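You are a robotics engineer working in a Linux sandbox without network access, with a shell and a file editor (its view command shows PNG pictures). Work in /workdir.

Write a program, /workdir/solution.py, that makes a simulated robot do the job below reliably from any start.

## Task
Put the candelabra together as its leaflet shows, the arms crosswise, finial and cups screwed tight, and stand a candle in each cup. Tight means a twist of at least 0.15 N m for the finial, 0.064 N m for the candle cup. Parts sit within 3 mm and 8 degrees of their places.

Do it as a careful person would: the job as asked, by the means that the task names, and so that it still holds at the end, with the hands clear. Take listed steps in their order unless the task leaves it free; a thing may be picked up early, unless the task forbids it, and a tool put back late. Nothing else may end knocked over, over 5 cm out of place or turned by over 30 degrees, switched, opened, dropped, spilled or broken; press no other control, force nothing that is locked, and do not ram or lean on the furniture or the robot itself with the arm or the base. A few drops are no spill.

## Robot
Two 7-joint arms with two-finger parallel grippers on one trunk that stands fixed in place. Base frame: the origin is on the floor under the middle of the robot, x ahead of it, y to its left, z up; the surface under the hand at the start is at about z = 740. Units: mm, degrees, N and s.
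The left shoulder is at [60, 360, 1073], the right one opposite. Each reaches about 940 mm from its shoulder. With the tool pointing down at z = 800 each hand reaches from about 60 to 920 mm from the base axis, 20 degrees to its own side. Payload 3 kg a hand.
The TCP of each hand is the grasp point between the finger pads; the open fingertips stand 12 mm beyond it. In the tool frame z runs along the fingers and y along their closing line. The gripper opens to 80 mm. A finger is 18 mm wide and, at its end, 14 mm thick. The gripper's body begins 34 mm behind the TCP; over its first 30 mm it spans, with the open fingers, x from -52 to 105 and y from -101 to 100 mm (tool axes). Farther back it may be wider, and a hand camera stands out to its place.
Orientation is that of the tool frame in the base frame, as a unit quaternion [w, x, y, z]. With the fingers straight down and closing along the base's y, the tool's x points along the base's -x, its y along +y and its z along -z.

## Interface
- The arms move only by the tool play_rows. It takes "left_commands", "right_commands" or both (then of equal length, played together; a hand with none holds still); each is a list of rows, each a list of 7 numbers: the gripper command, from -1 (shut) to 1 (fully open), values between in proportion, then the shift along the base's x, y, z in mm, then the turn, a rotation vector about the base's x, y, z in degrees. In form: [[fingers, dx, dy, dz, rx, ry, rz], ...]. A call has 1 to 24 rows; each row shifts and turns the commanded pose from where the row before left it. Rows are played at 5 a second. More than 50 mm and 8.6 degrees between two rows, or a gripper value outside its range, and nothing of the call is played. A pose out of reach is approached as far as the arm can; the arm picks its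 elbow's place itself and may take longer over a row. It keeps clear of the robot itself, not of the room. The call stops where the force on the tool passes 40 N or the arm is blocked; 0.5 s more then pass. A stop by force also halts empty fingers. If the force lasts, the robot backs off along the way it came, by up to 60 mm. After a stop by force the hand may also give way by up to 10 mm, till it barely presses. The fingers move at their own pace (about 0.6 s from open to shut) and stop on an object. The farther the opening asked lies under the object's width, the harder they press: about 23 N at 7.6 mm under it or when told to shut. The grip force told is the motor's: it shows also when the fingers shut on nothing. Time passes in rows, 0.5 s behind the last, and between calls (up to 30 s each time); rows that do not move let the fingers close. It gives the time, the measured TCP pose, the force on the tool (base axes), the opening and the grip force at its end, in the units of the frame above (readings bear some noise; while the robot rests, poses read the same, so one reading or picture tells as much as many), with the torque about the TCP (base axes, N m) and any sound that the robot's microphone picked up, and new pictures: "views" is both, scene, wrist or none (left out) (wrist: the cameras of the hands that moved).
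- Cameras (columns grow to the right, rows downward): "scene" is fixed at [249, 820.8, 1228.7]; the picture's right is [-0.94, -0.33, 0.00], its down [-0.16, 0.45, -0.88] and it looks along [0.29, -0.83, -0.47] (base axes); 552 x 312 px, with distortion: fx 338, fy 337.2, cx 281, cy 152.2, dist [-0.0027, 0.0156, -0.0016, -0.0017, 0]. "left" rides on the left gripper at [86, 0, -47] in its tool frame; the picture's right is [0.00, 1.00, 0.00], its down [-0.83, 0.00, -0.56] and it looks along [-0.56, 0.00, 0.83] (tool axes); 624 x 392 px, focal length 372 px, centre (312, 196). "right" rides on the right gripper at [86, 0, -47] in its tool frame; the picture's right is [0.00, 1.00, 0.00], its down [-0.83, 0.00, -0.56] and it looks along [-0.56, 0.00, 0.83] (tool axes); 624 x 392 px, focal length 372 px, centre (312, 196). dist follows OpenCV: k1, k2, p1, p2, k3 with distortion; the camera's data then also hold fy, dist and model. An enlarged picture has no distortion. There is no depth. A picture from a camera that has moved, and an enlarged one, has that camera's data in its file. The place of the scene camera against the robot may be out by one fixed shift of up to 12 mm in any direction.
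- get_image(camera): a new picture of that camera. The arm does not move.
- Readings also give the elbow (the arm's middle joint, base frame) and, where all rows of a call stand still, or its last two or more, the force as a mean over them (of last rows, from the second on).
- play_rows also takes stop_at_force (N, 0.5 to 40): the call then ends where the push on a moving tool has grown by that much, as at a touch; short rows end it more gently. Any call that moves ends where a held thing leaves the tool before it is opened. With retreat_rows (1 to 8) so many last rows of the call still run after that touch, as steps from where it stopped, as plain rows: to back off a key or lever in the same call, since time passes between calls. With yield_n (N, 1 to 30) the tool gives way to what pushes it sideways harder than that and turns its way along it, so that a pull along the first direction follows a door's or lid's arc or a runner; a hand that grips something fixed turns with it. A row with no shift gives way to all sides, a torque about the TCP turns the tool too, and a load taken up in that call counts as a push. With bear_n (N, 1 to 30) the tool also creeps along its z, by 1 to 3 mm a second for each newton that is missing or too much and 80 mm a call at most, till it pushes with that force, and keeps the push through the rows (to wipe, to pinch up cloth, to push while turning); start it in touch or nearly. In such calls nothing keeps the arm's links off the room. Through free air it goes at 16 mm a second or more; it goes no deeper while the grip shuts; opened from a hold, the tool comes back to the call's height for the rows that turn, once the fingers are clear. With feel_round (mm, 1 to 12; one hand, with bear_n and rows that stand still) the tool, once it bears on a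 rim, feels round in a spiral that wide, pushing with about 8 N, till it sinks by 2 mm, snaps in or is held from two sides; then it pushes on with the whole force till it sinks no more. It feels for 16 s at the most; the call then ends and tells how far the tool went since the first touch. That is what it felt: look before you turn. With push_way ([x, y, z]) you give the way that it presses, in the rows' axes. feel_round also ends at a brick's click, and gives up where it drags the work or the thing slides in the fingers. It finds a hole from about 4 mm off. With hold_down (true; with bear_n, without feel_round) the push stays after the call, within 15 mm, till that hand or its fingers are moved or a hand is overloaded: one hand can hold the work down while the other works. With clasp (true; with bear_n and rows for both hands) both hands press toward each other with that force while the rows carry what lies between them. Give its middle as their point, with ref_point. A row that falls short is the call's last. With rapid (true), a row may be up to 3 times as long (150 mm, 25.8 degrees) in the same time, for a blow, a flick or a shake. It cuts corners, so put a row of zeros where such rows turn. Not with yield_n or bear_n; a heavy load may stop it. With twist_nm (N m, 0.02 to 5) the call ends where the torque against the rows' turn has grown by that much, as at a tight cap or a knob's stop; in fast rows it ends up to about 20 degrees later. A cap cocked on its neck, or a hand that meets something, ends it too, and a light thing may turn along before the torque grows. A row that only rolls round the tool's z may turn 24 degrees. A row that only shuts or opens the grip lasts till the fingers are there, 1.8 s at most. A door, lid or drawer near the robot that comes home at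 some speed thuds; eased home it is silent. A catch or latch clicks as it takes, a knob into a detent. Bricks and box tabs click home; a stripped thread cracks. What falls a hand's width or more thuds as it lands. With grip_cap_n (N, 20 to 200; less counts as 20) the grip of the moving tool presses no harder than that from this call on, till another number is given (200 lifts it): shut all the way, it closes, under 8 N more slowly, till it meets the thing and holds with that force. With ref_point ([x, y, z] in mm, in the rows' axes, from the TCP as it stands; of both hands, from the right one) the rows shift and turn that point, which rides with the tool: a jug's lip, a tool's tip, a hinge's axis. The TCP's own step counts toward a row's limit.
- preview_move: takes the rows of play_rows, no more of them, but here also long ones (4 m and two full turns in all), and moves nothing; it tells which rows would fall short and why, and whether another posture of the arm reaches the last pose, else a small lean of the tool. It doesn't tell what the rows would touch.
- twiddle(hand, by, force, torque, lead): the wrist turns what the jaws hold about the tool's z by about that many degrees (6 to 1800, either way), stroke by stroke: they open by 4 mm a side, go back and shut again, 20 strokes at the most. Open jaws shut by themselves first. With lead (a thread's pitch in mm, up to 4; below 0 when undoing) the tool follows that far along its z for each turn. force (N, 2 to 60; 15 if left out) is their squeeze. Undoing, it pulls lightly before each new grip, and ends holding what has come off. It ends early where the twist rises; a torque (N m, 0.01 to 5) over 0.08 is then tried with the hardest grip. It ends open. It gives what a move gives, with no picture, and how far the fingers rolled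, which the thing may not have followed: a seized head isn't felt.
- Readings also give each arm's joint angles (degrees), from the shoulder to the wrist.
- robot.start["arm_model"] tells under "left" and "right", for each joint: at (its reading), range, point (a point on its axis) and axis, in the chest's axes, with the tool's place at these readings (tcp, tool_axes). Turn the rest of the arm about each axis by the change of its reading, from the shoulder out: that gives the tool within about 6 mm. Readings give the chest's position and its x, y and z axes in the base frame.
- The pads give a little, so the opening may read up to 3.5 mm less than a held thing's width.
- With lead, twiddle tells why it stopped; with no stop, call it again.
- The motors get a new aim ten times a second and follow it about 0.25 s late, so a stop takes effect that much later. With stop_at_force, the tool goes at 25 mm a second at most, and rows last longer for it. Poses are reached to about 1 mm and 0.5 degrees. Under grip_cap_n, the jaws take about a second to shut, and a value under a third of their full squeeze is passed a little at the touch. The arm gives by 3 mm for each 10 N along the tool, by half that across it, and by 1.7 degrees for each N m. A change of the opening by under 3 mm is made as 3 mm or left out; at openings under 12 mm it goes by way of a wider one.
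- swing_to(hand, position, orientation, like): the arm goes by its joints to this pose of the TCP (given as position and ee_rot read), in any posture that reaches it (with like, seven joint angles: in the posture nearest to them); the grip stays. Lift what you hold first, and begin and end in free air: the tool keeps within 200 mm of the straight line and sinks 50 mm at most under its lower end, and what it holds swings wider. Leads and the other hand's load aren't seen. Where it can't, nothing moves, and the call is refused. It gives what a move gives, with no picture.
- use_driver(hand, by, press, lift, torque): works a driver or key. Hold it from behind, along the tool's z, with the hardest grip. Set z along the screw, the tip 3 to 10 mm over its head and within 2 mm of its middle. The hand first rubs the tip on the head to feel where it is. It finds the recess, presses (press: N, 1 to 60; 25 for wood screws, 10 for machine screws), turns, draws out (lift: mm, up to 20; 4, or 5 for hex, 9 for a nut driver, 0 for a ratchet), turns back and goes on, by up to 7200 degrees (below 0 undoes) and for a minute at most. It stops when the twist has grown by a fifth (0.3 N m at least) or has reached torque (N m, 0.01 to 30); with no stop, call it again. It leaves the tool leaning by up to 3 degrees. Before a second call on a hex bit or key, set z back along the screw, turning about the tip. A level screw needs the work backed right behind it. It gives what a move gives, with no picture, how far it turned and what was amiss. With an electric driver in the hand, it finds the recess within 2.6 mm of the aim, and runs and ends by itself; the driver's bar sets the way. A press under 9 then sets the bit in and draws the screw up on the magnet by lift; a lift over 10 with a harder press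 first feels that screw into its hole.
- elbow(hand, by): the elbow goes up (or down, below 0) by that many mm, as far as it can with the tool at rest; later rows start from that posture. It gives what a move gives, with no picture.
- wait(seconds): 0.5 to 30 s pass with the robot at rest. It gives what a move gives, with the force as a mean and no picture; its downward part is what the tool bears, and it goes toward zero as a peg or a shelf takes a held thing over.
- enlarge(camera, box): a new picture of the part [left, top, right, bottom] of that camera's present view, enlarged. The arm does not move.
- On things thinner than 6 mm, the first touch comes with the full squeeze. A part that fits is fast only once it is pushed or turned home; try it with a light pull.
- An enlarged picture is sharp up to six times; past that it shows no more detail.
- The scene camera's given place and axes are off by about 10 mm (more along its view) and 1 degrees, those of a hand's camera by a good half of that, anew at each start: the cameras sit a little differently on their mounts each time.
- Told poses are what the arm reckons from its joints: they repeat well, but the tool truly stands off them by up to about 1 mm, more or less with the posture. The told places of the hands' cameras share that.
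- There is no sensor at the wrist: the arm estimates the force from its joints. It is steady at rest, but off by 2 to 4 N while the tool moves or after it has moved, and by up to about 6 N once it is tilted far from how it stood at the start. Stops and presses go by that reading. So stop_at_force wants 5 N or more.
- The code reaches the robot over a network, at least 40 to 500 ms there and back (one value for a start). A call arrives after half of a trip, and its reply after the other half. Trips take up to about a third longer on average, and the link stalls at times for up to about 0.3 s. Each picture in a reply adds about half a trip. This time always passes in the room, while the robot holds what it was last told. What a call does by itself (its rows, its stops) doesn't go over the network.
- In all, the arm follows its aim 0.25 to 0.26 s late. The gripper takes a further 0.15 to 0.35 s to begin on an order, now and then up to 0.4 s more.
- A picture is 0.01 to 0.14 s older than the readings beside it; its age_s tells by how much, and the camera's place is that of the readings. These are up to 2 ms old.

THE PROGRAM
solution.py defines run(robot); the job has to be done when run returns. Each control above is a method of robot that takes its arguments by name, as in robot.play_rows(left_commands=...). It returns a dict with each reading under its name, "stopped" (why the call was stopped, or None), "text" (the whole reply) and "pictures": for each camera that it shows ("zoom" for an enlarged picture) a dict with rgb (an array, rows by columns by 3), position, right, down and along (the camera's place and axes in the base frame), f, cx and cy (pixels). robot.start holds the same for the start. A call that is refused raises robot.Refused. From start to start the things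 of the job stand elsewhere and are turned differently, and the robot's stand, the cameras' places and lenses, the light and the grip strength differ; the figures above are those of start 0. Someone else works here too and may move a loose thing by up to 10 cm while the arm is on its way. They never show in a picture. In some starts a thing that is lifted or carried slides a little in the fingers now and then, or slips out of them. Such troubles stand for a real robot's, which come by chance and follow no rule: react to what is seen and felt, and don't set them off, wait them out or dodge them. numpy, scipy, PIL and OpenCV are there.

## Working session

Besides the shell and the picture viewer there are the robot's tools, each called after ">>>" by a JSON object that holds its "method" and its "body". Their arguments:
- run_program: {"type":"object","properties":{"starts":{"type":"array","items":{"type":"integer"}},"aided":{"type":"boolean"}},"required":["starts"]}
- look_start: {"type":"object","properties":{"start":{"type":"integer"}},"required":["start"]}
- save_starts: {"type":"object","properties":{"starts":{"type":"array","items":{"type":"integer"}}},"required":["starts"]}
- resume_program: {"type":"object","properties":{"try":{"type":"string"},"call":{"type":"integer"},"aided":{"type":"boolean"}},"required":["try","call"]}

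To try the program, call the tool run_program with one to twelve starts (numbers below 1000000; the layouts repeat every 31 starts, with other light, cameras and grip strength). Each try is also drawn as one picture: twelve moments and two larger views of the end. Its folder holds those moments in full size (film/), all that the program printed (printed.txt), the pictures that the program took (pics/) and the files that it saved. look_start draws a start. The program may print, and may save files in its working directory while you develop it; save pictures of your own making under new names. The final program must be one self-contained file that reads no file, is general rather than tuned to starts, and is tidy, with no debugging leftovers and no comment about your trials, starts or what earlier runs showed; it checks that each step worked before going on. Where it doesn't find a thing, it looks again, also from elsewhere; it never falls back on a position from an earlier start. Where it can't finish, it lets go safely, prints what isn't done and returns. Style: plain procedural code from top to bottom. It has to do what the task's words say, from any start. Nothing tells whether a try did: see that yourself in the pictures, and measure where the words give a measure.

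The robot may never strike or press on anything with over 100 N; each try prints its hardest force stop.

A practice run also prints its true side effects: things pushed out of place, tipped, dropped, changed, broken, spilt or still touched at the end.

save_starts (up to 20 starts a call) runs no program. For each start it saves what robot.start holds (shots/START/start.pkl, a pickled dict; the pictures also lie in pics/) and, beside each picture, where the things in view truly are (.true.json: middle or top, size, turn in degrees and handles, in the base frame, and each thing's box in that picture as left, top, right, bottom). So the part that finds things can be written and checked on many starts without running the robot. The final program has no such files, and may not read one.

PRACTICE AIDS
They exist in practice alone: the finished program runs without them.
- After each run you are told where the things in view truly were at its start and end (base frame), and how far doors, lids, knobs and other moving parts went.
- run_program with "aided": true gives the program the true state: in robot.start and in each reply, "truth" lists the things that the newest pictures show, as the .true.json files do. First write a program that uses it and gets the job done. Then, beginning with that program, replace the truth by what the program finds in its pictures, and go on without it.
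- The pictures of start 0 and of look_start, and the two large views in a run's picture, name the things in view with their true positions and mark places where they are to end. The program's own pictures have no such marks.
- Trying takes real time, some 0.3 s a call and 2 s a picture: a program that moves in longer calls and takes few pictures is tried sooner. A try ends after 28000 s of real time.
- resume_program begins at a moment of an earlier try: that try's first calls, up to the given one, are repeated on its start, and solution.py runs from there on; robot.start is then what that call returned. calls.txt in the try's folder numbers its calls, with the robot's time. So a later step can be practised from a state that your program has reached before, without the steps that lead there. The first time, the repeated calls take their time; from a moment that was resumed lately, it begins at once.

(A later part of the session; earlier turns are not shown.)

```bash
cd /workdir; cat src/c_fit.py src/d_arm.py
```

```text
# ---------------------------------------------------------------- fitting shapes to pictures

def camera_pose(view):
    return view["tool"] @ state["mount"][view["hand"]]


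def project(view, camera, points):
    local = apply(inverse(camera), points)
    return view["f"] * local[..., :2] / np.maximum(local[..., 2:], 1.0) + view["centre"]


def ground_point(view, pixel, z):
    """Where the rays through pixels meet the height z."""
    camera = camera_pose(view)
    rays = (np.asarray(pixel, float) - view["centre"]) / view["f"] @ camera[:3, :2].T + camera[:3, 2]
    return camera[:3, 3] + rays * (z - camera[2, 3]) / np.minimum(rays[..., 2:], -1e-3)


def draw(view, pieces, pose, mask=None):
    """Paints the silhouette of a shape into a mask of the picture's size."""
    if mask is None:
        mask = np.zeros(view["rgb"].shape[:2], np.uint8)
    camera = inverse(pose) @ camera_pose(view)
    for piece in pieces:
        if np.min((piece - camera[:3, 3]) @ camera[:3, 2]) > 8:
            hull = cv2.convexHull(np.rint(project(view, camera, piece) * 16).astype(np.int32))
            cv2.fillConvexPoly(mask, hull, 1, shift=4)
    return mask


def outline(view, camera, pieces, count):
    """About count points on a shape's silhouette, with their outward normals in the picture.

    The camera's pose and the points are in the shape's own frame.
    """
    starts, ends, hulls = [], [], []
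    for piece in pieces:
        if np.min((piece - camera[:3, 3]) @ camera[:3, 2]) > 8:
            flat = project(view, camera, piece)
            order = cv2.convexHull(flat.astype(np.float32), returnPoints=False)[:, 0]
            starts.append(piece[order])
            ends.append(piece[np.roll(order, -1)])
            hulls.append(flat[order])
    if not hulls:
        return np.zeros((0, 3)), np.zeros((0, 2))
    starts, ends = np.vstack(starts), np.vstack(ends)
    sides = project(view, camera, ends) - project(view, camera, starts)
    lengths = np.linalg.norm(sides, axis=1) + 1e-9
    run = np.cumsum(lengths)
    spacing = max(1.0, run[-1] / count)
    marks = np.arange(spacing / 2, run[-1], spacing)
    side = np.searchsorted(run, marks)
    share = 1 - (run[side] - marks) / lengths[side]
    points = starts[side] + (ends[side] - starts[side]) * share[:, None]
    normals = sides[side][:, ::-1] * [1, -1] / lengths[side, None]
    beyond = project(view, camera, points) + 0.6 * normals
    free = np.ones(len(points), bool)
    for hull in hulls if len(hulls) > 1 else ():
        outward = (np.roll(hull, -1, 0) - hull)[:, ::-1] * [1, -1]
        free &= (beyond @ outward.T - np.sum(hull * outward, 1)).max(1) > 0
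    return points[free], normals[free]


def sample(image, pixels):
    pixels = pixels.astype(np.float32)
    return cv2.remap(image, pixels[..., 0], pixels[..., 1], cv2.INTER_LINEAR, borderMode=cv2.BORDER_REPLICATE)


def find_edges(view, material, pixels, normals, reach):
    """Along each normal: how far off the best edge of that material lies, and how clear it is."""
    step = max(0.5, reach / 14)
    half = int(round(max(1.0, step) / step))
    side = 2 * half
    span = int(np.ceil(reach / step))
    offsets = np.arange(-span - side - 1, span + side + 2) * step
    line = pixels[:, None] + offsets[None, :, None] * normals[:, None]
    across = 0.8 * normals[:, None, ::-1] * [1, -1]
    colour = (sample(view["rgb"], line - across) + sample(view["rgb"], line + across)) / 2
    middle = np.arange(side, len(offsets) - side)
    inner, outer = colour[:, middle - side], colour[:, middle + side]
    contrast = np.log((inner.sum(2) + 25) / (outer.sum(2) + 25))
    if material == "brass":
        signal, clear = colour @ [1, 0, -1], (brassiness(inner) - brassiness(outer)) / 0.2
    elif material == "dark":
        signal, clear = -colour.sum(2), -contrast / 0.3
    else:
        signal, clear = colour.sum(2), contrast / 0.2
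    slope = signal[:, middle - half] - signal[:, middle + half]
    if material == "shaded":
        slope, clear = np.abs(slope), np.abs(clear) * 1.6
    clear = np.clip(clear, 0, 1)
    response = slope * clear * np.exp(-0.5 * (offsets[middle] / reach) ** 2)
    peak = (slope[:, 1:-1] >= slope[:, :-2]) & (slope[:, 1:-1] >= slope[:, 2:])
    best = np.argmax(response[:, 1:-1] * peak, 1) + 1
    row = np.arange(len(best))
    a, b, c = slope[row, best - 1], slope[row, best], slope[row, best + 1]
    fine = np.clip(0.5 * (a - c) / np.minimum(a - 2 * b + c, -1e-6), -0.5, 0.5)
    return offsets[middle[best]] + fine * step, clear[row, best] * peak[row, best - 1]


def brassiness(colour):
    return (colour[..., 0] - colour[..., 2]) / (colour[..., 0] + colour[..., 2] + 12.0)


def match_outline(view, camera, pieces, material, reach):
    """Outline points of a shape with normals, the pixels where its edges were found, and weights."""
    points, normals = outline(view, camera, pieces, min(70 + 40 * len(pieces), 600))
    pixels = project(view, camera, points)
    height, width = view["hidden"].shape
    shown = np.all((pixels > 2) & (pixels < [width - 3, height - 3]), 1)
    column, row = np.rint(pixels[shown]).astype(int).T
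    shown[shown] = view["hidden"][row, column] == 0
    points, normals, pixels = points[shown], normals[shown], pixels[shown]
    zoom = np.maximum(0.45 * view["f"] / np.linalg.norm(points - camera[:3, 3], axis=1), 1.0)
    offsets, weights = np.zeros(0), np.zeros(0)
    if len(points):
        offsets, weights = find_edges(view, material, pixels, normals * zoom[:, None], reach)
    return {"points": points, "normals": normals, "found": pixels + (offsets * zoom)[:, None] * normals,
            "weights": weights, "zoom": zoom, "shown": shown}


def match_edges(view, kind, pose, reach, extra=()):
    """Matches a thing's outline. Close by, in the hand's shadow, wax and bead may be lighter or darker than the table.

    The bead is nearly a ball, so its black bore is matched too.
    """
    camera = inverse(pose) @ camera_pose(view)
    shaded = kind in ("candle", "bead") and np.linalg.norm(camera[:3, 3]) < 230
    match = match_outline(view, camera, [*SHAPE[kind], *extra], "shaded" if shaded else MATERIAL.get(kind, "brass"), reach)
    face = HEIGHT[kind] * (camera[2, 3] > 0)
    if kind == "bead" and not 0 < camera[2, 3] < face and 3 * abs(camera[2, 3] - face) > np.hypot(*camera[:2, 3]):
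        bore = match_outline(view, camera, [ring(BORE, face)], "dark", reach)
        match = {name: np.concatenate([match[name], bore[name]]) for name in match}
    return dict(match, shown=match["shown"].mean() if len(match["shown"]) else 0.0)


def misfit(view, camera, pose, match):
    pixels = project(view, inverse(pose) @ camera, match["points"])
    return np.sum((pixels - match["found"]) * match["normals"], 1) / match["zoom"]


def nudged(pose, change, pivot):
    """The pose shifted by change[:3] and turned by change[3:] about a point of its own."""
    rotation = turn(change[3:]) @ pose[:3, :3]
    return make_pose(apply(pose, pivot) + change[:3] - rotation @ pivot, rotation)


def robust_solve(residuals, weights, slack, offset, scale):
    """The change that best removes the residuals, outliers aside; offset + change is held to slack."""
    free = np.flatnonzero(slack > 0)
    base = residuals(np.zeros(len(slack)))
    slopes = np.stack([(residuals(0.01 * np.eye(len(slack))[i]) - base) / 0.01 for i in free], 1)
    step = np.zeros(len(free))
    for _ in range(6):
        trust = weights / (1 + ((base + slopes @ step) / scale) ** 2) ** 2
        normal = slopes.T @ (slopes * trust[:, None]) + np.diag(slack[free] ** -2.0)
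        step = -np.linalg.solve(normal, slopes.T @ (trust * base) + offset[free] / slack[free] ** 2)
    change = np.zeros(len(slack))
    change[free] = step
    return change


def narrowing(reach):
    return [reach * 0.6 ** i for i in range(9) if reach * 0.6 ** i > 2.0] + [2.0, 2.0]


def fit(views, kind, pose, slack, reach=6.0, extra=()):
    """Fits a thing's pose, with the extra pieces that it carries, to the edges in the views.

    slack tells how far it may shift along and turn about the base's x, y and z; 0 is not at all,
    and None for z keeps it on the table. Returns the pose, the share of its visible outline that
    lies on edges, and the largest share that one view shows.
    """
    on_table = slack[2] is None
    slack, total = np.array([value or 0.0 for value in slack]), np.zeros(6)
    cameras = [camera_pose(view) for view in views]

    def moved(change):
        result = nudged(pose, change, UP * HEIGHT[kind] / 2)
        return grounded(kind, result) if on_table else result

    def residuals(change):
        result = moved(change)
        return np.concatenate([misfit(v, c, result, m) for v, c, m in zip(views, cameras, matches)])

    for width in narrowing(reach):
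        matches = [match_edges(view, kind, pose, width, extra) for view in views]
        weights = np.concatenate([match["weights"] for match in matches])
        shown = max(match["shown"] for match in matches)
        if weights.sum() < 8:
            return pose, 0.0, shown
        change = robust_solve(residuals, weights, slack, total, 0.6 * width)
        errors = residuals(change)
        pose, total = moved(change), total + change
    return pose, float(np.mean((np.abs(errors) < 1.2) & (weights > 0.4))), shown


def table_slack(kind, pose):
    """How a thing that rests on the table can be off."""
    lying = 45 < tilt(pose) < 150
    return [30, 30, None, 0, 0, 20 * (lying or kind in SPAN or kind in ("post", "leaflet"))]


def masked(view, *subjects):
    """The view with the fingers marked as hidden, and all known things that cover or look like the subjects."""
    hidden = draw(view, finger_shape(view["opening"], state["doubt"]), view["tool"])
    held = state["held"].get(view["hand"])

    def place(thing):
        return view["tool"] @ thing["grip"] if thing is held else thing["pose"]

    def distance(thing):
        return np.linalg.norm(middle(thing["kind"], place(thing)) - camera_pose(view)[:3, 3])

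    for thing in state["things"]:
        backdrop = (subjects and MATERIAL.get(subjects[0]["kind"]) != MATERIAL.get(thing["kind"])
                    and (thing["kind"] in ("foot", "leaflet") or distance(thing) > distance(subjects[0])))
        if not backdrop and not among(thing, subjects):
            draw(view, SHAPE[thing["kind"]], place(thing), hidden)
    return dict(view, hidden=cv2.dilate(hidden, np.ones((5, 5), np.uint8)))


def among(thing, things):
    return any(thing is other for other in things)


def in_sight(view, kind, pose):
    pixels = project(view, camera_pose(view), apply(pose, CORNERS[kind][::7]))
    return np.mean(np.all((pixels > 0) & (pixels < view["rgb"].shape[1::-1]), 1)) > 0.3


def calibrate(views, things, reach, shift=8.0, swivel=0.6):
    """Adjusts how the cameras sit on the hands together with the places of the things."""
    pairs = [(masked(view, thing), i) for view in views for i, thing in enumerate(things)
             if in_sight(view, thing["kind"], thing["pose"])]
    slack = np.concatenate([([shift] * 3 + [swivel] * 3) * 2]
                           + [[value or 0 for value in table_slack(t["kind"], t["pose"])] for t in things])
    total = np.zeros(len(slack))

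    def adjusted(change):
        change = change.reshape(-1, 6)
        mounts = {hand: nudged(state["mount"][hand], step, np.zeros(3)) for hand, step in zip(HANDS, change)}
        return mounts, [nudged(t["pose"], step, np.zeros(3)) if step.any() else t["pose"] for t, step in zip(things, change[2:])]

    def residuals(change):
        mounts, poses = adjusted(change)
        return np.concatenate([misfit(view, view["tool"] @ mounts[view["hand"]], poses[i], match)
                               for (view, i), match in zip(pairs, matches)])

    for width in narrowing(reach):
        matches = [match_edges(view, things[i]["kind"], things[i]["pose"], width) for view, i in pairs]
        change = robust_solve(residuals, np.concatenate([match["weights"] for match in matches]), slack, total, 0.6 * width)
        state["mount"], poses = adjusted(change)
        total += change
        for thing, pose in zip(things, poses):
            thing["pose"] = pose

# ---------------------------------------------------------------- moving the arms

SHOULDER = {"left": np.array([60.0, 360.0, 1073.0]), "right": np.array([60.0, -360.0, 1073.0])}
SIDE = {"left": 1.0, "right": -1.0}
WRIST_MIDDLE = {"left": -45.0, "right": 45.0}
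WRIST_RANGE = 162.0
UPPER_ARM, FOREARM = 326.6, 392.8
NEAREST, FARTHEST = 262.0, 715.5
PARK = {hand: make_pose([440, 420 * SIDE[hand], 1070], tool_axes(-90 * SIDE[hand])) for hand in HANDS}
OTHER = {"left": "right", "right": "left"}


class Setback(Exception):
    """A step went wrong in a way that calls for a new look and a new plan."""


def note(reply):
    state["reply"] = reply
    return reply


def reading(hand, name):
    return state["reply"][f"{hand}_{name}"]


def measured(hand):
    w, x, y, z = reading(hand, "ee_rot")
    return make_pose(reading(hand, "position"), Rotation.from_quat([x, y, z, w]).as_matrix())


def unit(vectors):
    return vectors / np.maximum(np.linalg.norm(vectors, axis=-1, keepdims=True), 1e-9)


def dot(a, b):
    return np.sum(a * b, -1, keepdims=True)


def posture(hand, poses):
    """The elbow-up posture for each tool pose.

    Returns the reach used, the last joint's angle, the elbow, the ways along the forearm and from
    the wrist to the tool's axis, and how far the wrist is bent down and sideways.
    """
    along = poses[:, :3, 2]
    flange = poses[:, :3, 3] - 207 * along
    radial = unit((flange - SHOULDER[hand]) * [1, 1, 0])
    outward = radial + UP * dot(along, radial)
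    for _ in range(6):
        offset = unit(outward - along * dot(outward, along))
        wrist = flange - 88 * offset
        reach = np.linalg.norm(wrist - SHOULDER[hand], axis=1)
        line = (wrist - SHOULDER[hand]) / reach[:, None]
        above = unit(UP - line * line[:, 2:])
        bend = np.arccos(np.clip((reach ** 2 + FOREARM ** 2 - UPPER_ARM ** 2) / (2 * reach * FOREARM), -1, 1))[:, None]
        dip = bend + np.radians(12.1)
        lead, over = line * np.cos(dip) - above * np.sin(dip), line * np.sin(dip) + above * np.cos(dip)
        down = -dot(along, over)
        outward = lead * np.where(down < 0, -1, 1) + 0.1 * over * dot(lead, along)
    last = np.degrees(np.arctan2(-dot(offset, poses[:, :3, 1]), -dot(offset, poses[:, :3, 0])))[:, 0]
    elbow = wrist - FOREARM * (line * np.cos(bend) - above * np.sin(bend))
    return {"reach": reach, "last": wrap(last - WRIST_MIDDLE[hand]), "elbow": elbow, "lead": lead, "offset": offset,
            "down": down[:, 0], "sideways": np.abs(dot(along, np.cross(line, above)))[:, 0]}


def strain(hand, poses):
    """For each tool pose: 0 if it is easy for the arm, rising to 1 where it is out of reach."""
    arm = posture(hand, poses)
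    apart = np.linalg.norm(poses[:, :2, 3] - PARK[OTHER[hand]][:2, 3], axis=1)
    limits = [(arm["reach"] - FARTHEST) / 50, (NEAREST - arm["reach"]) / 40, (np.abs(arm["last"]) - WRIST_RANGE) / 20,
              (-0.35 - arm["down"]) / 0.4, np.minimum(0.2 - arm["down"], arm["sideways"] - 0.15) / 0.15,
              (-250 - SIDE[hand] * poses[:, 1, 3]) / 40, (220 - apart) / 30,
              (state["table"]["right"] + 165 - arm["elbow"][:, 1]) / 25, (arm["elbow"][:, 1] - 520) / 25]
    return np.maximum(np.max(limits, 0) + 1, 0)


def tool_angles(hand, pose):
    """Yaw, pitch and roll of a tool pose, the yaw on the side that the last joint allows."""
    yaw, pitch, roll = Rotation.from_matrix(pose[:3, :3] @ np.diag([-1.0, 1.0, -1.0])).as_euler("ZYX", degrees=True)
    about = heading(pose[:3, 3] - SHOULDER[hand]) + WRIST_MIDDLE[hand] + posture(hand, pose[None])["last"][0]
    return np.array([about + wrap(yaw - about), -pitch, roll])


def between(hand, start, goal, mm=30.0, degrees=7.5):
    """Evenly spaced poses from start (left out) to goal."""
    first, last = tool_angles(hand, start), tool_angles(hand, goal)
    size = max(np.linalg.norm(goal[:3, 3] - start[:3, 3]) / mm, np.abs(last - first).sum() / degrees)
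    return [make_pose(start[:3, 3] + (goal[:3, 3] - start[:3, 3]) * share, tool_axes(*first + (last - first) * share))
            for share in np.linspace(0, 1, int(np.ceil(size - 1e-6)) + 1)[1:]]


def backed(pose, distance):
    """The tool pose drawn back along the fingers."""
    return shifted(pose, -distance * pose[:3, 2])


def play(hand, poses, **options):
    """Moves the tool through the poses. Returns why it was stopped, or None."""
    fingers = state["opening"][hand] / 40 - 1
    for first in range(0, len(poses), 24):
        part = poses[first:first + 24]
        rows = [[float(v) for v in (fingers, *(b[:3, 3] - a[:3, 3]), *turn_vector(b[:3, :3] @ a[:3, :3].T))]
                for a, b in zip([state["aim"][hand]] + part, part)]
        reply = note(state["robot"].play_rows(**{f"{hand}_commands": rows}, **options))
        stopped = reply["stopped"] or ("out of reach" if "out of reach" in reply["text"] else None)
        state["aim"][hand] = measured(hand) if stopped else part[-1]
        if hand in state["held"] and ("left the tool" in reply["text"] or reading(hand, "grip_width") < 4):
            raise Setback(f"the {state['held'][hand]['kind']} slipped out of the fingers")
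        if stopped:
            return stopped
    return None


def joint_pose(hand, joints):
    """The tool's pose at these joint angles."""
    model, pose = state["model"][hand], make_pose(state["reply"]["chest position"])
    for axis, point, change in zip(model["axis"], model["point"], np.subtract(joints, model["at"])):
        rotation = turn(np.multiply(axis, change))
        pose = pose @ make_pose(point - rotation @ point, rotation)
    return pose @ make_pose(model["tcp"], np.transpose(model["tool_axes"]))


def raise_elbow(hand):
    """Brings back an elbow that has wandered sideways, in steps that barely move the tool."""
    pose = state["aim"][hand]
    x, y, z, w = Rotation.from_matrix(pose[:3, :3]).as_quat()
    lowest, highest = np.transpose(state["model"][hand]["range"])

    def error(angles, third):
        gap = inverse(pose) @ joint_pose(hand, angles)
        return [*gap[:3, 3], *4 * turn_vector(gap[:3, :3]), angles[2] - third]

    for _ in range(3):
        joints = np.array(reading(hand, "joint angles"))
        for share in (0.0, 0.5, 0.75) if abs(joints[2]) > 8 else ():
            goal = least_squares(error, joints, args=(share * joints[2],)).x
            if np.linalg.norm(error((joints + goal) / 2, 0)[:6]) < 5 and np.all((lowest + 4 < goal) & (goal < highest - 4)):
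                break
        else:
            return
        try:
            reply = note(state["robot"].swing_to(hand=hand, position=pose[:3, 3].tolist(), orientation=[w, x, y, z], like=goal.tolist()))
        except state["robot"].Refused:
            return
        trace("elbow", joints[2], reading(hand, "joint angles")[2], np.abs(reading(hand, "joint angles") - goal).max())
        if reply["stopped"]:
            state["aim"][hand] = measured(hand)
            raise Setback(reply["stopped"])
        if abs(reading(hand, "joint angles")[2] - joints[2]) < 2:
            return


def follow(hand, path):
    """Moves the tool along a path through free air. Any swing or turn sends the elbow wandering, so it goes in legs."""
    poses = [state["aim"][hand]] + path
    swings = np.abs(np.diff([heading(pose[:3, 3] - SHOULDER[hand]) for pose in poses]))
    turns = np.abs(np.diff([tool_angles(hand, pose) for pose in poses], axis=0)) @ [0.3, 0.6, 0.6]
    swept = np.cumsum(swings + turns)
    legs = int(np.ceil(swept[-1] / 25 + 1e-6))
    ends = [int(np.searchsorted(swept, swept[-1] * leg / legs)) + 1 for leg in range(1, legs)] + [len(path)]
    for first, last in zip([0] + ends, ends):
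        stopped = play(hand, path[first:last] + path[last - 1:last])
        if stopped:
            raise Setback(stopped)
        raise_elbow(hand)


def glide(hand, goal, mm=25.0):
    """Moves the tool straight to a goal nearby."""
    stopped = play(hand, (between(hand, state["aim"][hand], goal, mm) or [goal]) + [goal])
    if stopped:
        raise Setback(stopped)


def sweep(hand, goal):
    """Moves the tool straight to the goal, high above the table."""
    follow(hand, between(hand, state["aim"][hand], goal, 40) or [goal])


def settle(hand, goal):
    """Brings the tool to the goal nearby and takes out what the arm falls short."""
    glide(hand, goal, 10)
    for _ in range(2):
        error = goal[:3, 3] - measured(hand)[:3, 3]
        if 0.25 < np.linalg.norm(error) < 4:
            play(hand, [shifted(state["aim"][hand], error)] * 2)


def feel(hand, step, mm=3.0, force=7.0):
    """Shifts the tool slowly by step, stopping at a touch. Returns how much of the way is left."""
    start = measured(hand)[:3, 3]
    goal = shifted(state["aim"][hand], step)
    play(hand, between(hand, state["aim"][hand], goal, mm) + [goal], stop_at_force=force)
    return np.dot(start + step - measured(hand)[:3, 3], unit(step))


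def set_fingers(hand, opening):
    state["opening"][hand] = opening
    play(hand, [state["aim"][hand]])
    return reading(hand, "grip_width")


def make_view(hand, picture):
    """A hand camera's picture. Its pose is reckoned from the tool's, as that is what the arm is steered by."""
    rgb = np.asarray(picture["rgb"], np.float32)
    if hand not in state["mount"]:
        axes = Rotation.from_matrix(np.transpose([picture["right"], picture["down"], picture["along"]])).as_matrix()
        state["mount"][hand] = inverse(measured(hand)) @ make_pose(picture["position"], axes)
        state["gain"][hand] = 100 / np.median(rgb[:280].reshape(-1, 3), 0)
    return {"hand": hand, "rgb": rgb * state["gain"][hand], "tool": measured(hand), "opening": reading(hand, "grip_width"),
            "f": picture["f"], "centre": np.array([picture["cx"], picture["cy"]]) - 0.5}


def look(hand):
    note(state["robot"].wait(seconds=0.5))
    return make_view(hand, state["robot"].get_image(camera=hand)["pictures"][hand])
```

```bash
cd /workdir; cat src/e_find.py src/g_track.py
```

```text
# ---------------------------------------------------------------- finding things

LEAST_SUPPORT = {"brass": 0.55, "dark": 0.45, "wax": 0.38}


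def from_above(view, image, xs, ys, z):
    """An image laid onto the plane at height z, rows along x; NaN where that is not shown."""
    grid = np.stack([*np.meshgrid(xs, ys, indexing="ij"), np.full((len(xs), len(ys)), z)], -1)
    pixels = project(view, camera_pose(view), grid)
    shown = np.all((pixels > 0) & (pixels < np.subtract(image.shape[1::-1], 1)), -1)
    flat = sample(image, pixels)
    flat[~shown | (sample(view["hidden"], pixels) > 0)] = np.nan
    return flat


def find_room(views):
    """Notes the table's edges, where it meets the bluer wall and floor, and the leaflet."""
    xs, ys = np.arange(200.0, 1100.0, 4), np.arange(-800.0, 800.0, 4)
    views = [masked(view) for view in views]
    layers = np.ma.masked_invalid([from_above(view, view["rgb"], xs, ys, TABLE) for view in views])
    top = np.ma.median(layers, axis=0)
    light = np.ma.log(top.mean(2) + 5)
    plain = (np.ma.where((brassiness(top) > -0.06) & (light > 3.4), 1.0, -1.0)).filled(0)
    across = np.cumsum(plain[(xs > 400) & (xs < 740)].sum(0))
    along = np.cumsum(plain[:, np.abs(ys) < 350].sum(1)[xs < 500][::-1])
    state["table"] = {"right": ys[np.argmin(across)], "left": ys[np.argmax(across)],
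                      "front": xs[xs < 500][::-1][np.argmax(along)]}
    white = (light > np.ma.median(light) + 0.25).filled(False).astype(float)
    band = ndimage.uniform_filter(white, (6, 105))
    rise = (np.roll(band, -3, 0) - np.roll(band, 3, 0)) * (np.abs(ys) < 300)
    row, column = np.unravel_index(np.argmax(rise[10:-10]), rise[10:-10].shape)
    if rise[row + 10, column] > 0.4:
        pose = make_pose([xs[row + 10], ys[column], TABLE])
        state["things"].append({"kind": "leaflet", "fixed": True,
                                "pose": fit(views, "leaflet", pose, table_slack("leaflet", pose), 12)[0]})


def on_table(spot, margin=0.0):
    table = state["table"]
    for thing in state["things"]:
        if thing["kind"] == "leaflet":
            depth, across, _ = apply(inverse(thing["pose"]), [*spot[:2], TABLE])
            if depth > -margin - 10 and abs(across) < 220 + margin:
                return False
    return table["front"] + margin < spot[0] < 1050 - margin and table["right"] + margin < spot[1] < table["left"] - margin


def rests(kind, yaw, upset):
    """The ways a thing may rest, as (yaw, lean); all but the finial stand upright unless upset."""
    leans = TILTS.get(kind, (0,)) if upset or kind == "finial" else (0,)
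    return [(yaw + step, lean) for lean in leans for step in (range(0, 360, 45) if 0 < lean < 180 else (0,))]


def brass_guesses(view, kinds, upset):
    """For each patch of brass, the kinds and poses whose silhouettes cover it best."""
    shown = view["hidden"] == 0
    smooth = cv2.GaussianBlur(view["rgb"], (0, 0), 0.8)
    brass = brassiness(smooth) > np.where(smooth[..., 0] > 190, 0.13, 0.24)
    labels, _ = ndimage.label(ndimage.binary_fill_holes(cv2.morphologyEx(brass.astype(np.uint8), cv2.MORPH_CLOSE, np.ones((3, 3)))) & shown)
    guesses = []
    for label in np.flatnonzero(np.bincount(labels.ravel())[1:] > 90) + 1:
        patch = labels == label
        spots = ground_point(view, np.argwhere(patch)[:, ::-1], TABLE + 14)[:, :2]
        centre = spots.mean(0)
        if not on_table(centre, -20):
            continue
        spread, axes = np.linalg.eigh(np.cov(spots.T))
        tried = []
        for kind in kinds:
            if (kind in SPAN) != (spread[1] > 36 ** 2):
                continue
            for yaw, lean in rests(kind, heading(axes[:, 1]), upset):
                pose = resting(kind, centre, yaw, lean)
                for _ in range(2):
                    cover = (draw(view, SHAPE[kind], pose) > 0) & shown
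                    overlap = np.count_nonzero(cover & patch) / np.count_nonzero(cover | patch)
                    if overlap < 0.2:
                        break
                    pose = shifted(pose, [*centre - ground_point(view, np.argwhere(cover)[:, ::-1], TABLE + 14)[:, :2].mean(0), 0])
                tried.append((overlap, kind, pose))
        tried.sort(key=lambda entry: -entry[0])
        guesses += [(kind, pose) for overlap, kind, pose in tried[:3] if overlap > max(0.5, tried[0][0] - 0.08)]
    return guesses


def blob_contrast(flat, radius):
    """How much higher a map is within a radius of each place than round it."""
    known, flat = np.isfinite(flat).astype(np.float32), np.nan_to_num(flat)
    weights = [cv2.GaussianBlur(known, (0, 0), share * radius) for share in (0.55, 1.2)]
    inner, outer = (cv2.GaussianBlur(flat, (0, 0), share * radius) / (weight + 1e-4) for share, weight in zip((0.55, 1.2), weights))
    return (inner - outer) * (weights[0] > 0.4)


def rim_contrast(flat, radius):
    """How much of a circle round each place runs along an edge where the map falls outward."""
    slopes = np.nan_to_num(np.gradient(ndimage.uniform_filter(np.nan_to_num(flat), 2) + 0 * flat))
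    slopes /= np.hypot(*slopes) + 0.04
    offsets = np.mgrid[-radius - 4:radius + 5, -radius - 4:radius + 5]
    distance = np.hypot(*offsets) + 1e-6
    band = np.exp(-0.5 * (distance - radius) ** 2)
    return -sum(cv2.filter2D(slope, -1, offset / distance * band / band.sum()) for slope, offset in zip(slopes, offsets))


def plain_guesses(view, kind, upset):
    """Places that are lighter (for wax) or darker than their surroundings at the thing's size."""
    step = 3.0
    xs, ys = np.arange(240.0, 1040.0, step), np.arange(-720.0, 640.0, step)
    light = np.log(view["rgb"].mean(2) + 8) * (1 if kind == "candle" else -1)
    light[brassiness(view["rgb"]) > 0.24] = np.nan
    flat = from_above(view, light, xs, ys, TABLE + {"foot": 12, "bead": 20, "candle": 40}[kind])
    contrast = rim_contrast(flat, round(RADIUS[kind] / step)) if kind == "foot" else blob_contrast(flat, RADIUS[kind] / step)
    peaks = np.argwhere((contrast > 0.05) & (contrast == ndimage.maximum_filter(contrast, int(1.6 * RADIUS[kind] / step))))
    spots = [(xs[i], ys[j]) for i, j in sorted(peaks, key=lambda peak: -contrast[tuple(peak)]) if on_table((xs[i], ys[j]))]
    return [(kind, resting(kind, spot, yaw, lean)) for spot in spots[:COUNT[kind] + 4]
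            for yaw, lean in rests(kind, 0, upset) if yaw < 180 and lean < 180]


def same_place(kind, pose, other_kind, other_pose):
    limit = 30 if kind in SPAN or other_kind in SPAN else 0.75 * (RADIUS[kind] + RADIUS[other_kind])
    return np.linalg.norm((middle(kind, pose) - middle(other_kind, other_pose))[:2]) < limit


def agreement(views, kind, pose, reach):
    """How well the views, each fitted by itself, bear a thing out; also the best of those fits."""
    fits = [fit([view], kind, pose, table_slack(kind, pose), reach) for view in views if in_sight(view, kind, pose)]
    votes = [shown * (support - LEAST_SUPPORT[MATERIAL.get(kind, "brass")]) for _, support, shown in fits]
    return (sum(votes), fits[np.argmax(votes)][0]) if fits else (0.0, pose)


def search(views, wanted, upset):
    """Looks for things that are not known yet; wanted tells how many of each kind. Returns those found."""
    views = [masked(view) for view in views]
    sightings = []
    for view in views:
        guesses = brass_guesses(view, [kind for kind in wanted if kind not in MATERIAL], upset)
        guesses += [guess for kind in wanted if kind in MATERIAL for guess in plain_guesses(view, kind, upset)]
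        for kind, pose in guesses:
            pose, support, shown = fit([view], kind, pose, table_slack(kind, pose), 14 if kind == "foot" else 9)
            if support > LEAST_SUPPORT[MATERIAL.get(kind, "brass")] and shown > 0.4:
                sightings.append((support * shown, kind, pose))
    candidates = []
    for _, kind, pose in sorted(sightings, key=lambda entry: -entry[0]):
        if not any(other == kind and same_place(kind, pose, other, at) and angle_between(pose[:3, 2], at[:3, 2]) < 25
                   for _, at, other in candidates):
            candidates.append((*agreement(views, kind, pose, 3 + state["doubt"]), kind))
    found = []
    for score, pose, kind in sorted(candidates, key=lambda entry: -entry[0] * (0.6 if entry[2] == "bead" and tilt(entry[1]) > 20 else 1)):
        taken = any(same_place(kind, pose, thing["kind"], thing["pose"]) for thing in found + state["things"]
                    if thing["kind"] != "leaflet")
        if score > 0.1 and not taken and sum(thing["kind"] == kind for thing in found) < wanted[kind]:
            found.append({"kind": kind, "pose": pose, "fixed": False, "score": score})
    return found


# ---------------------------------------------------------------- keeping track of things

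def riders(thing):
    """All that sits on a thing, directly or not."""
    return [rider for other in state["things"] if other.get("on") is thing for rider in (other, *riders(other))]


def update(thing, pose):
    """Notes a thing's new pose; what sits on it goes along."""
    change = pose @ inverse(thing["pose"])
    for other in (thing, *riders(thing)):
        moved = change @ other["pose"]
        other["pose"] = make_pose(moved[:3, 3], Rotation.from_matrix(moved[:3, :3]).as_matrix())


def forget(thing):
    state["things"] = [other for other in state["things"] if not among(other, (thing, *riders(thing)))]


def lose(thing):
    """Notes that a thing has to be looked for."""
    if thing["kind"] == "post":
        thing["lost"] = True
    elif not thing["fixed"]:
        forget(thing)


def best_fit(views, thing, guesses, slack, reaches=(6, 20), least=None):
    """The best fit of a thing with the brass on it, from the guesses; None if the pictures don't bear it out."""
    group = [thing] + [rider for rider in riders(thing) if rider["kind"] not in MATERIAL]
    extra = [apply(inverse(thing["pose"]) @ rider["pose"], piece) for rider in group[1:] for piece in SHAPE[rider["kind"]]]
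    views = [masked(view, *group) for view in views]
    least, best = least or LEAST_SUPPORT[MATERIAL.get(thing["kind"], "brass")], (None, 0.0)
    for reach, guess in ((reach, guess) for reach in reaches for guess in guesses):
        pose, support, _ = fit(views, thing["kind"], guess, slack, reach, extra)
        state["top"] = support
        if support > max(least, best[1] + 0.03):
            best = pose, support
    trace("   fit", thing["kind"], best[1] or state["top"], "none" if best[0] is None else best[0][:3, 3] - thing["pose"][:3, 3], best[0])
    return best[0]


def confirm(views, thing, slack, least=None):
    """Fits a thing anew where it should be. Tells whether it is there."""
    pose = best_fit(views, thing, [thing["pose"]], slack, least=least)
    if pose is not None:
        update(thing, pose)
    return pose is not None


def confirm_stack(views):
    """Fits the post with all that is on it, and each arm within its play. A single view tells little of depth."""
    post = things_of("post")[0]
    arms = [rider for rider in riders(post) if rider["kind"] in SPAN]
    for slack, least in ((0.15, 0.6), (5.0, 0.35))[len(views) > 1:]:
        if confirm(views, post, [slack, slack, None, 0, 0, 8 * (len(arms) == 2)], least):
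            break
    else:
        lose(post)
        raise Setback("the foot is not where it was")
    for arm in arms:
        confirm(views, arm, [0, 0, 0, 0, 0, 3], 0.45)
    if arms:
        confirm(views, post, [slack, slack, None, 0, 0, 0], 0.35)


def confirm_grip(view, thing):
    """Fits how the held thing lies between the fingers. Returns how far it has slid, or None if the view doesn't tell."""
    seen = things_of("foot")[0] if thing["kind"] == "post" else thing
    tool = make_pose(0, turn(-UP * tool_yaw(view["tool"])) @ view["tool"][:3, :3])
    views, start = [dict(masked(view, seen), tool=tool)], tool @ thing["grip"]
    along, spin = (2, 3) if thing["kind"] in SPAN else (0.15, 0)
    slid = [fit(views, seen["kind"], shifted(start, -UP * drop), [along, 0.15, 5, 0, 0, spin], 6)[:2] for drop in range(0, 21, 5)]
    pose, support = max(slid, key=lambda result: result[1] - 0.01 * abs(result[0][2, 3] - start[2, 3]))
    turned, better, _ = fit(views, seen["kind"], pose, [5, 5, 5, 6, 6, spin], 20)
    trace("   grip", thing["kind"], [round(s[1], 2) for s in slid], pose[:3, 3] - start[:3, 3], "free", better, turned[:3, 3] - start[:3, 3], tilt(turned))
    if better > support + 0.2:
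        pose, support = turned, better
    if support < 0.4:
        return None
    thing["grip"] = inverse(tool) @ pose
    return np.linalg.norm(pose[:3, 3] - start[:3, 3])


def confirm_wick(view, thing):
    """Tells whether a candle's end that faces the camera has a wick if it should, and else turns its pose round."""
    camera = inverse(thing["pose"]) @ camera_pose(view)
    top = camera[2, 3] > HEIGHT["candle"] / 2
    across = np.linspace(-3.5, 3.5, 29)[:, None, None] * unit(np.cross(UP, camera[:3, 3]))
    along = UP * (np.linspace(2.5, 6.5, 12)[:, None] * (1 if top else -1) + HEIGHT["candle"] * top)
    profile = np.log(sample(view["rgb"], project(view, camera, across + along)).mean(1) + 10)
    ridge = np.abs(profile[4:-4] - (profile[:-8] + profile[8:]) / 2).max()
    trace("   wick", top, ridge)
    if (ridge > 0.04) != top:
        thing["pose"] = thing["pose"] @ make_pose(UP * HEIGHT["candle"], turn([180, 0, 0]))
    return (ridge > 0.04) == top


def missing():
    counts = {kind: count - sum(not thing.get("doubtful") for thing in things_of(kind)) for kind, count in COUNT.items()}
    return {kind: count for kind, count in counts.items() if count > 0}


def find_post(views):
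    """Finds the foot, and from there the post with whatever is on it, however it is turned."""
    if not things_of("post"):
        post = {"kind": "post", "pose": things_of("foot")[0]["pose"], "fixed": True}
        things_of("foot")[0].update(on=post, fixed=True)
        state["things"].append(post)
    post = things_of("post")[0]
    known, spots = state["things"], [post["pose"][:3, 3]]
    if post.get("lost"):
        state["things"] = [thing for thing in known if not among(thing, (post, *riders(post)))]
        bare = [masked(view) for view in views]
        state["things"] = known
        fits = [fit(bare, kind, pose, table_slack(kind, pose), 14) for view in bare for kind, pose in plain_guesses(view, "foot", False)]
        spots += [pose[:3, 3] for pose, _, _ in sorted(fits, key=lambda result: -result[1] * result[2])[:3]]
    guesses = [make_pose(spot, turn(UP * yaw) @ post["pose"][:3, :3]) for spot in spots
               for yaw in sorted(range(-90, 90, 15) if len(riders(post)) > 2 else range(-45, 45, 15), key=abs)]
    views = [view for view in views if any(in_sight(view, "post", make_pose(spot)) for spot in spots)]
    pose = best_fit(views, post, guesses, [3, 3, None, 0, 0, 15], (6, 16)) if views else None
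    if pose is not None:
        update(post, pose)
    post["lost"] = pose is None and post.get("lost", False)


SURVEY = [(440, 420, 0, -15), (620, 340, 0, 0), (640, 90, 0, 0), (620, 220, -90, 0), (440, 90, 0, -12), (450, 300, -90, 0)]
SECOND_SURVEY = [(560, 330, 25, 0), (680, 400, -35, 0), (560, 120, 45, 0), (450, 200, 50, 0), (470, 20, -130, 0)]


def survey_views(stations):
    views = []
    for hand in HANDS:
        for x, y, yaw, pitch in stations:
            goal = make_pose([x, y * SIDE[hand], 1080], tool_axes(yaw * SIDE[hand], pitch))
            if "table" in state:
                travel(hand, goal)
            else:
                sweep(hand, goal)
            views.append(look(hand))
        sweep(hand, PARK[hand])
    return views


def survey():
    """Finds the table, the leaflet and the parts, and with their help how the cameras sit."""
    for hand in HANDS:
        sweep(hand, shifted(state["aim"][hand], UP * (1080 - state["aim"][hand][2, 3])))
        sweep(hand, make_pose(PARK[hand][:3, 3], tool_axes(0)))
    views = survey_views(SURVEY)
    for reach in (14, 4):
        state["things"] = []
        find_room(views)
        state["things"] += search(views, COUNT, False)
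        if loose_things():
            calibrate(views, loose_things(), reach)
            state["doubt"] = 1.5
    if missing():
        views += survey_views(SECOND_SURVEY)
        state["things"] += search(views, missing(), True)
    if not things_of("foot"):
        raise Setback("the foot is not found")
    find_post(views)
    trace("surveyed", missing())


def review(views):
    """Checks the things that the views show, and looks for those that are not where they were."""
    if things_of("post")[0].get("lost"):
        find_post(views)
    for thing in loose_things():
        seen = [masked(view, thing) for view in views if in_sight(view, thing["kind"], thing["pose"])]
        if seen and not among(thing, state["held"].values()) and agreement(seen, thing["kind"], thing["pose"], 4)[0] < -0.1:
            trace("   gone", thing["kind"], thing["pose"])
            forget(thing)
    if missing():
        found = search(views, missing(), True)
        trace("   found", *[item for thing in found for item in (thing["kind"], thing["pose"], thing["score"])], missing())
        state["things"] += [dict(thing, toppled=tilt(thing["pose"]) > 20) for thing in found]
        for thing in state["things"]:
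            if thing.get("doubtful") and len(things_of(thing["kind"])) > COUNT[thing["kind"]]:
                forget(thing)


def look_near(hand):
    """Looks over the table round the hand."""
    centre = np.clip(state["aim"][hand][:3, 3], [460, -420, 1020], [640, 420, 1020])
    views = []
    for back, yaw in ((50, 0), (0, -70 * SIDE[hand])):
        goal = make_pose(centre - back * way(0), tool_axes(yaw))
        if strain(hand, goal[None])[0] < 1:
            travel(hand, goal)
            views.append(look(hand))
    review(views)


def look_everywhere():
    """Looks over the whole table till every part is accounted for."""
    views = []
    for stations in (SURVEY, SECOND_SURVEY):
        if missing() or things_of("post")[0].get("lost"):
            views += survey_views(stations)
            review(views)


def align_cameras():
    """Turns each hand on the spot above the post, which shows just where its axis runs in its camera."""
    post = things_of("post")[0]
    views = []
    for hand in HANDS:
        for yaw in (50, -10, -70, -130):
            travel(hand, make_pose(post["pose"][:3, 3] + UP * 200, tool_axes(yaw * SIDE[hand])), 80)
            views.append(look(hand))
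        if not confirm(views[-4:], post, [5, 5, None, 0, 0, 15], 0.35):
            lose(post)
            raise Setback("the foot is not where it was")
        calibrate(views[-4:], [post], 4, 0.3, 0.001)
    post["pose"] = make_pose(post["pose"][:3, 3], turn(UP * wrap(heading(post["pose"][:3, 0]), 90)))
    things_of("foot")[0]["pose"] = post["pose"]
```

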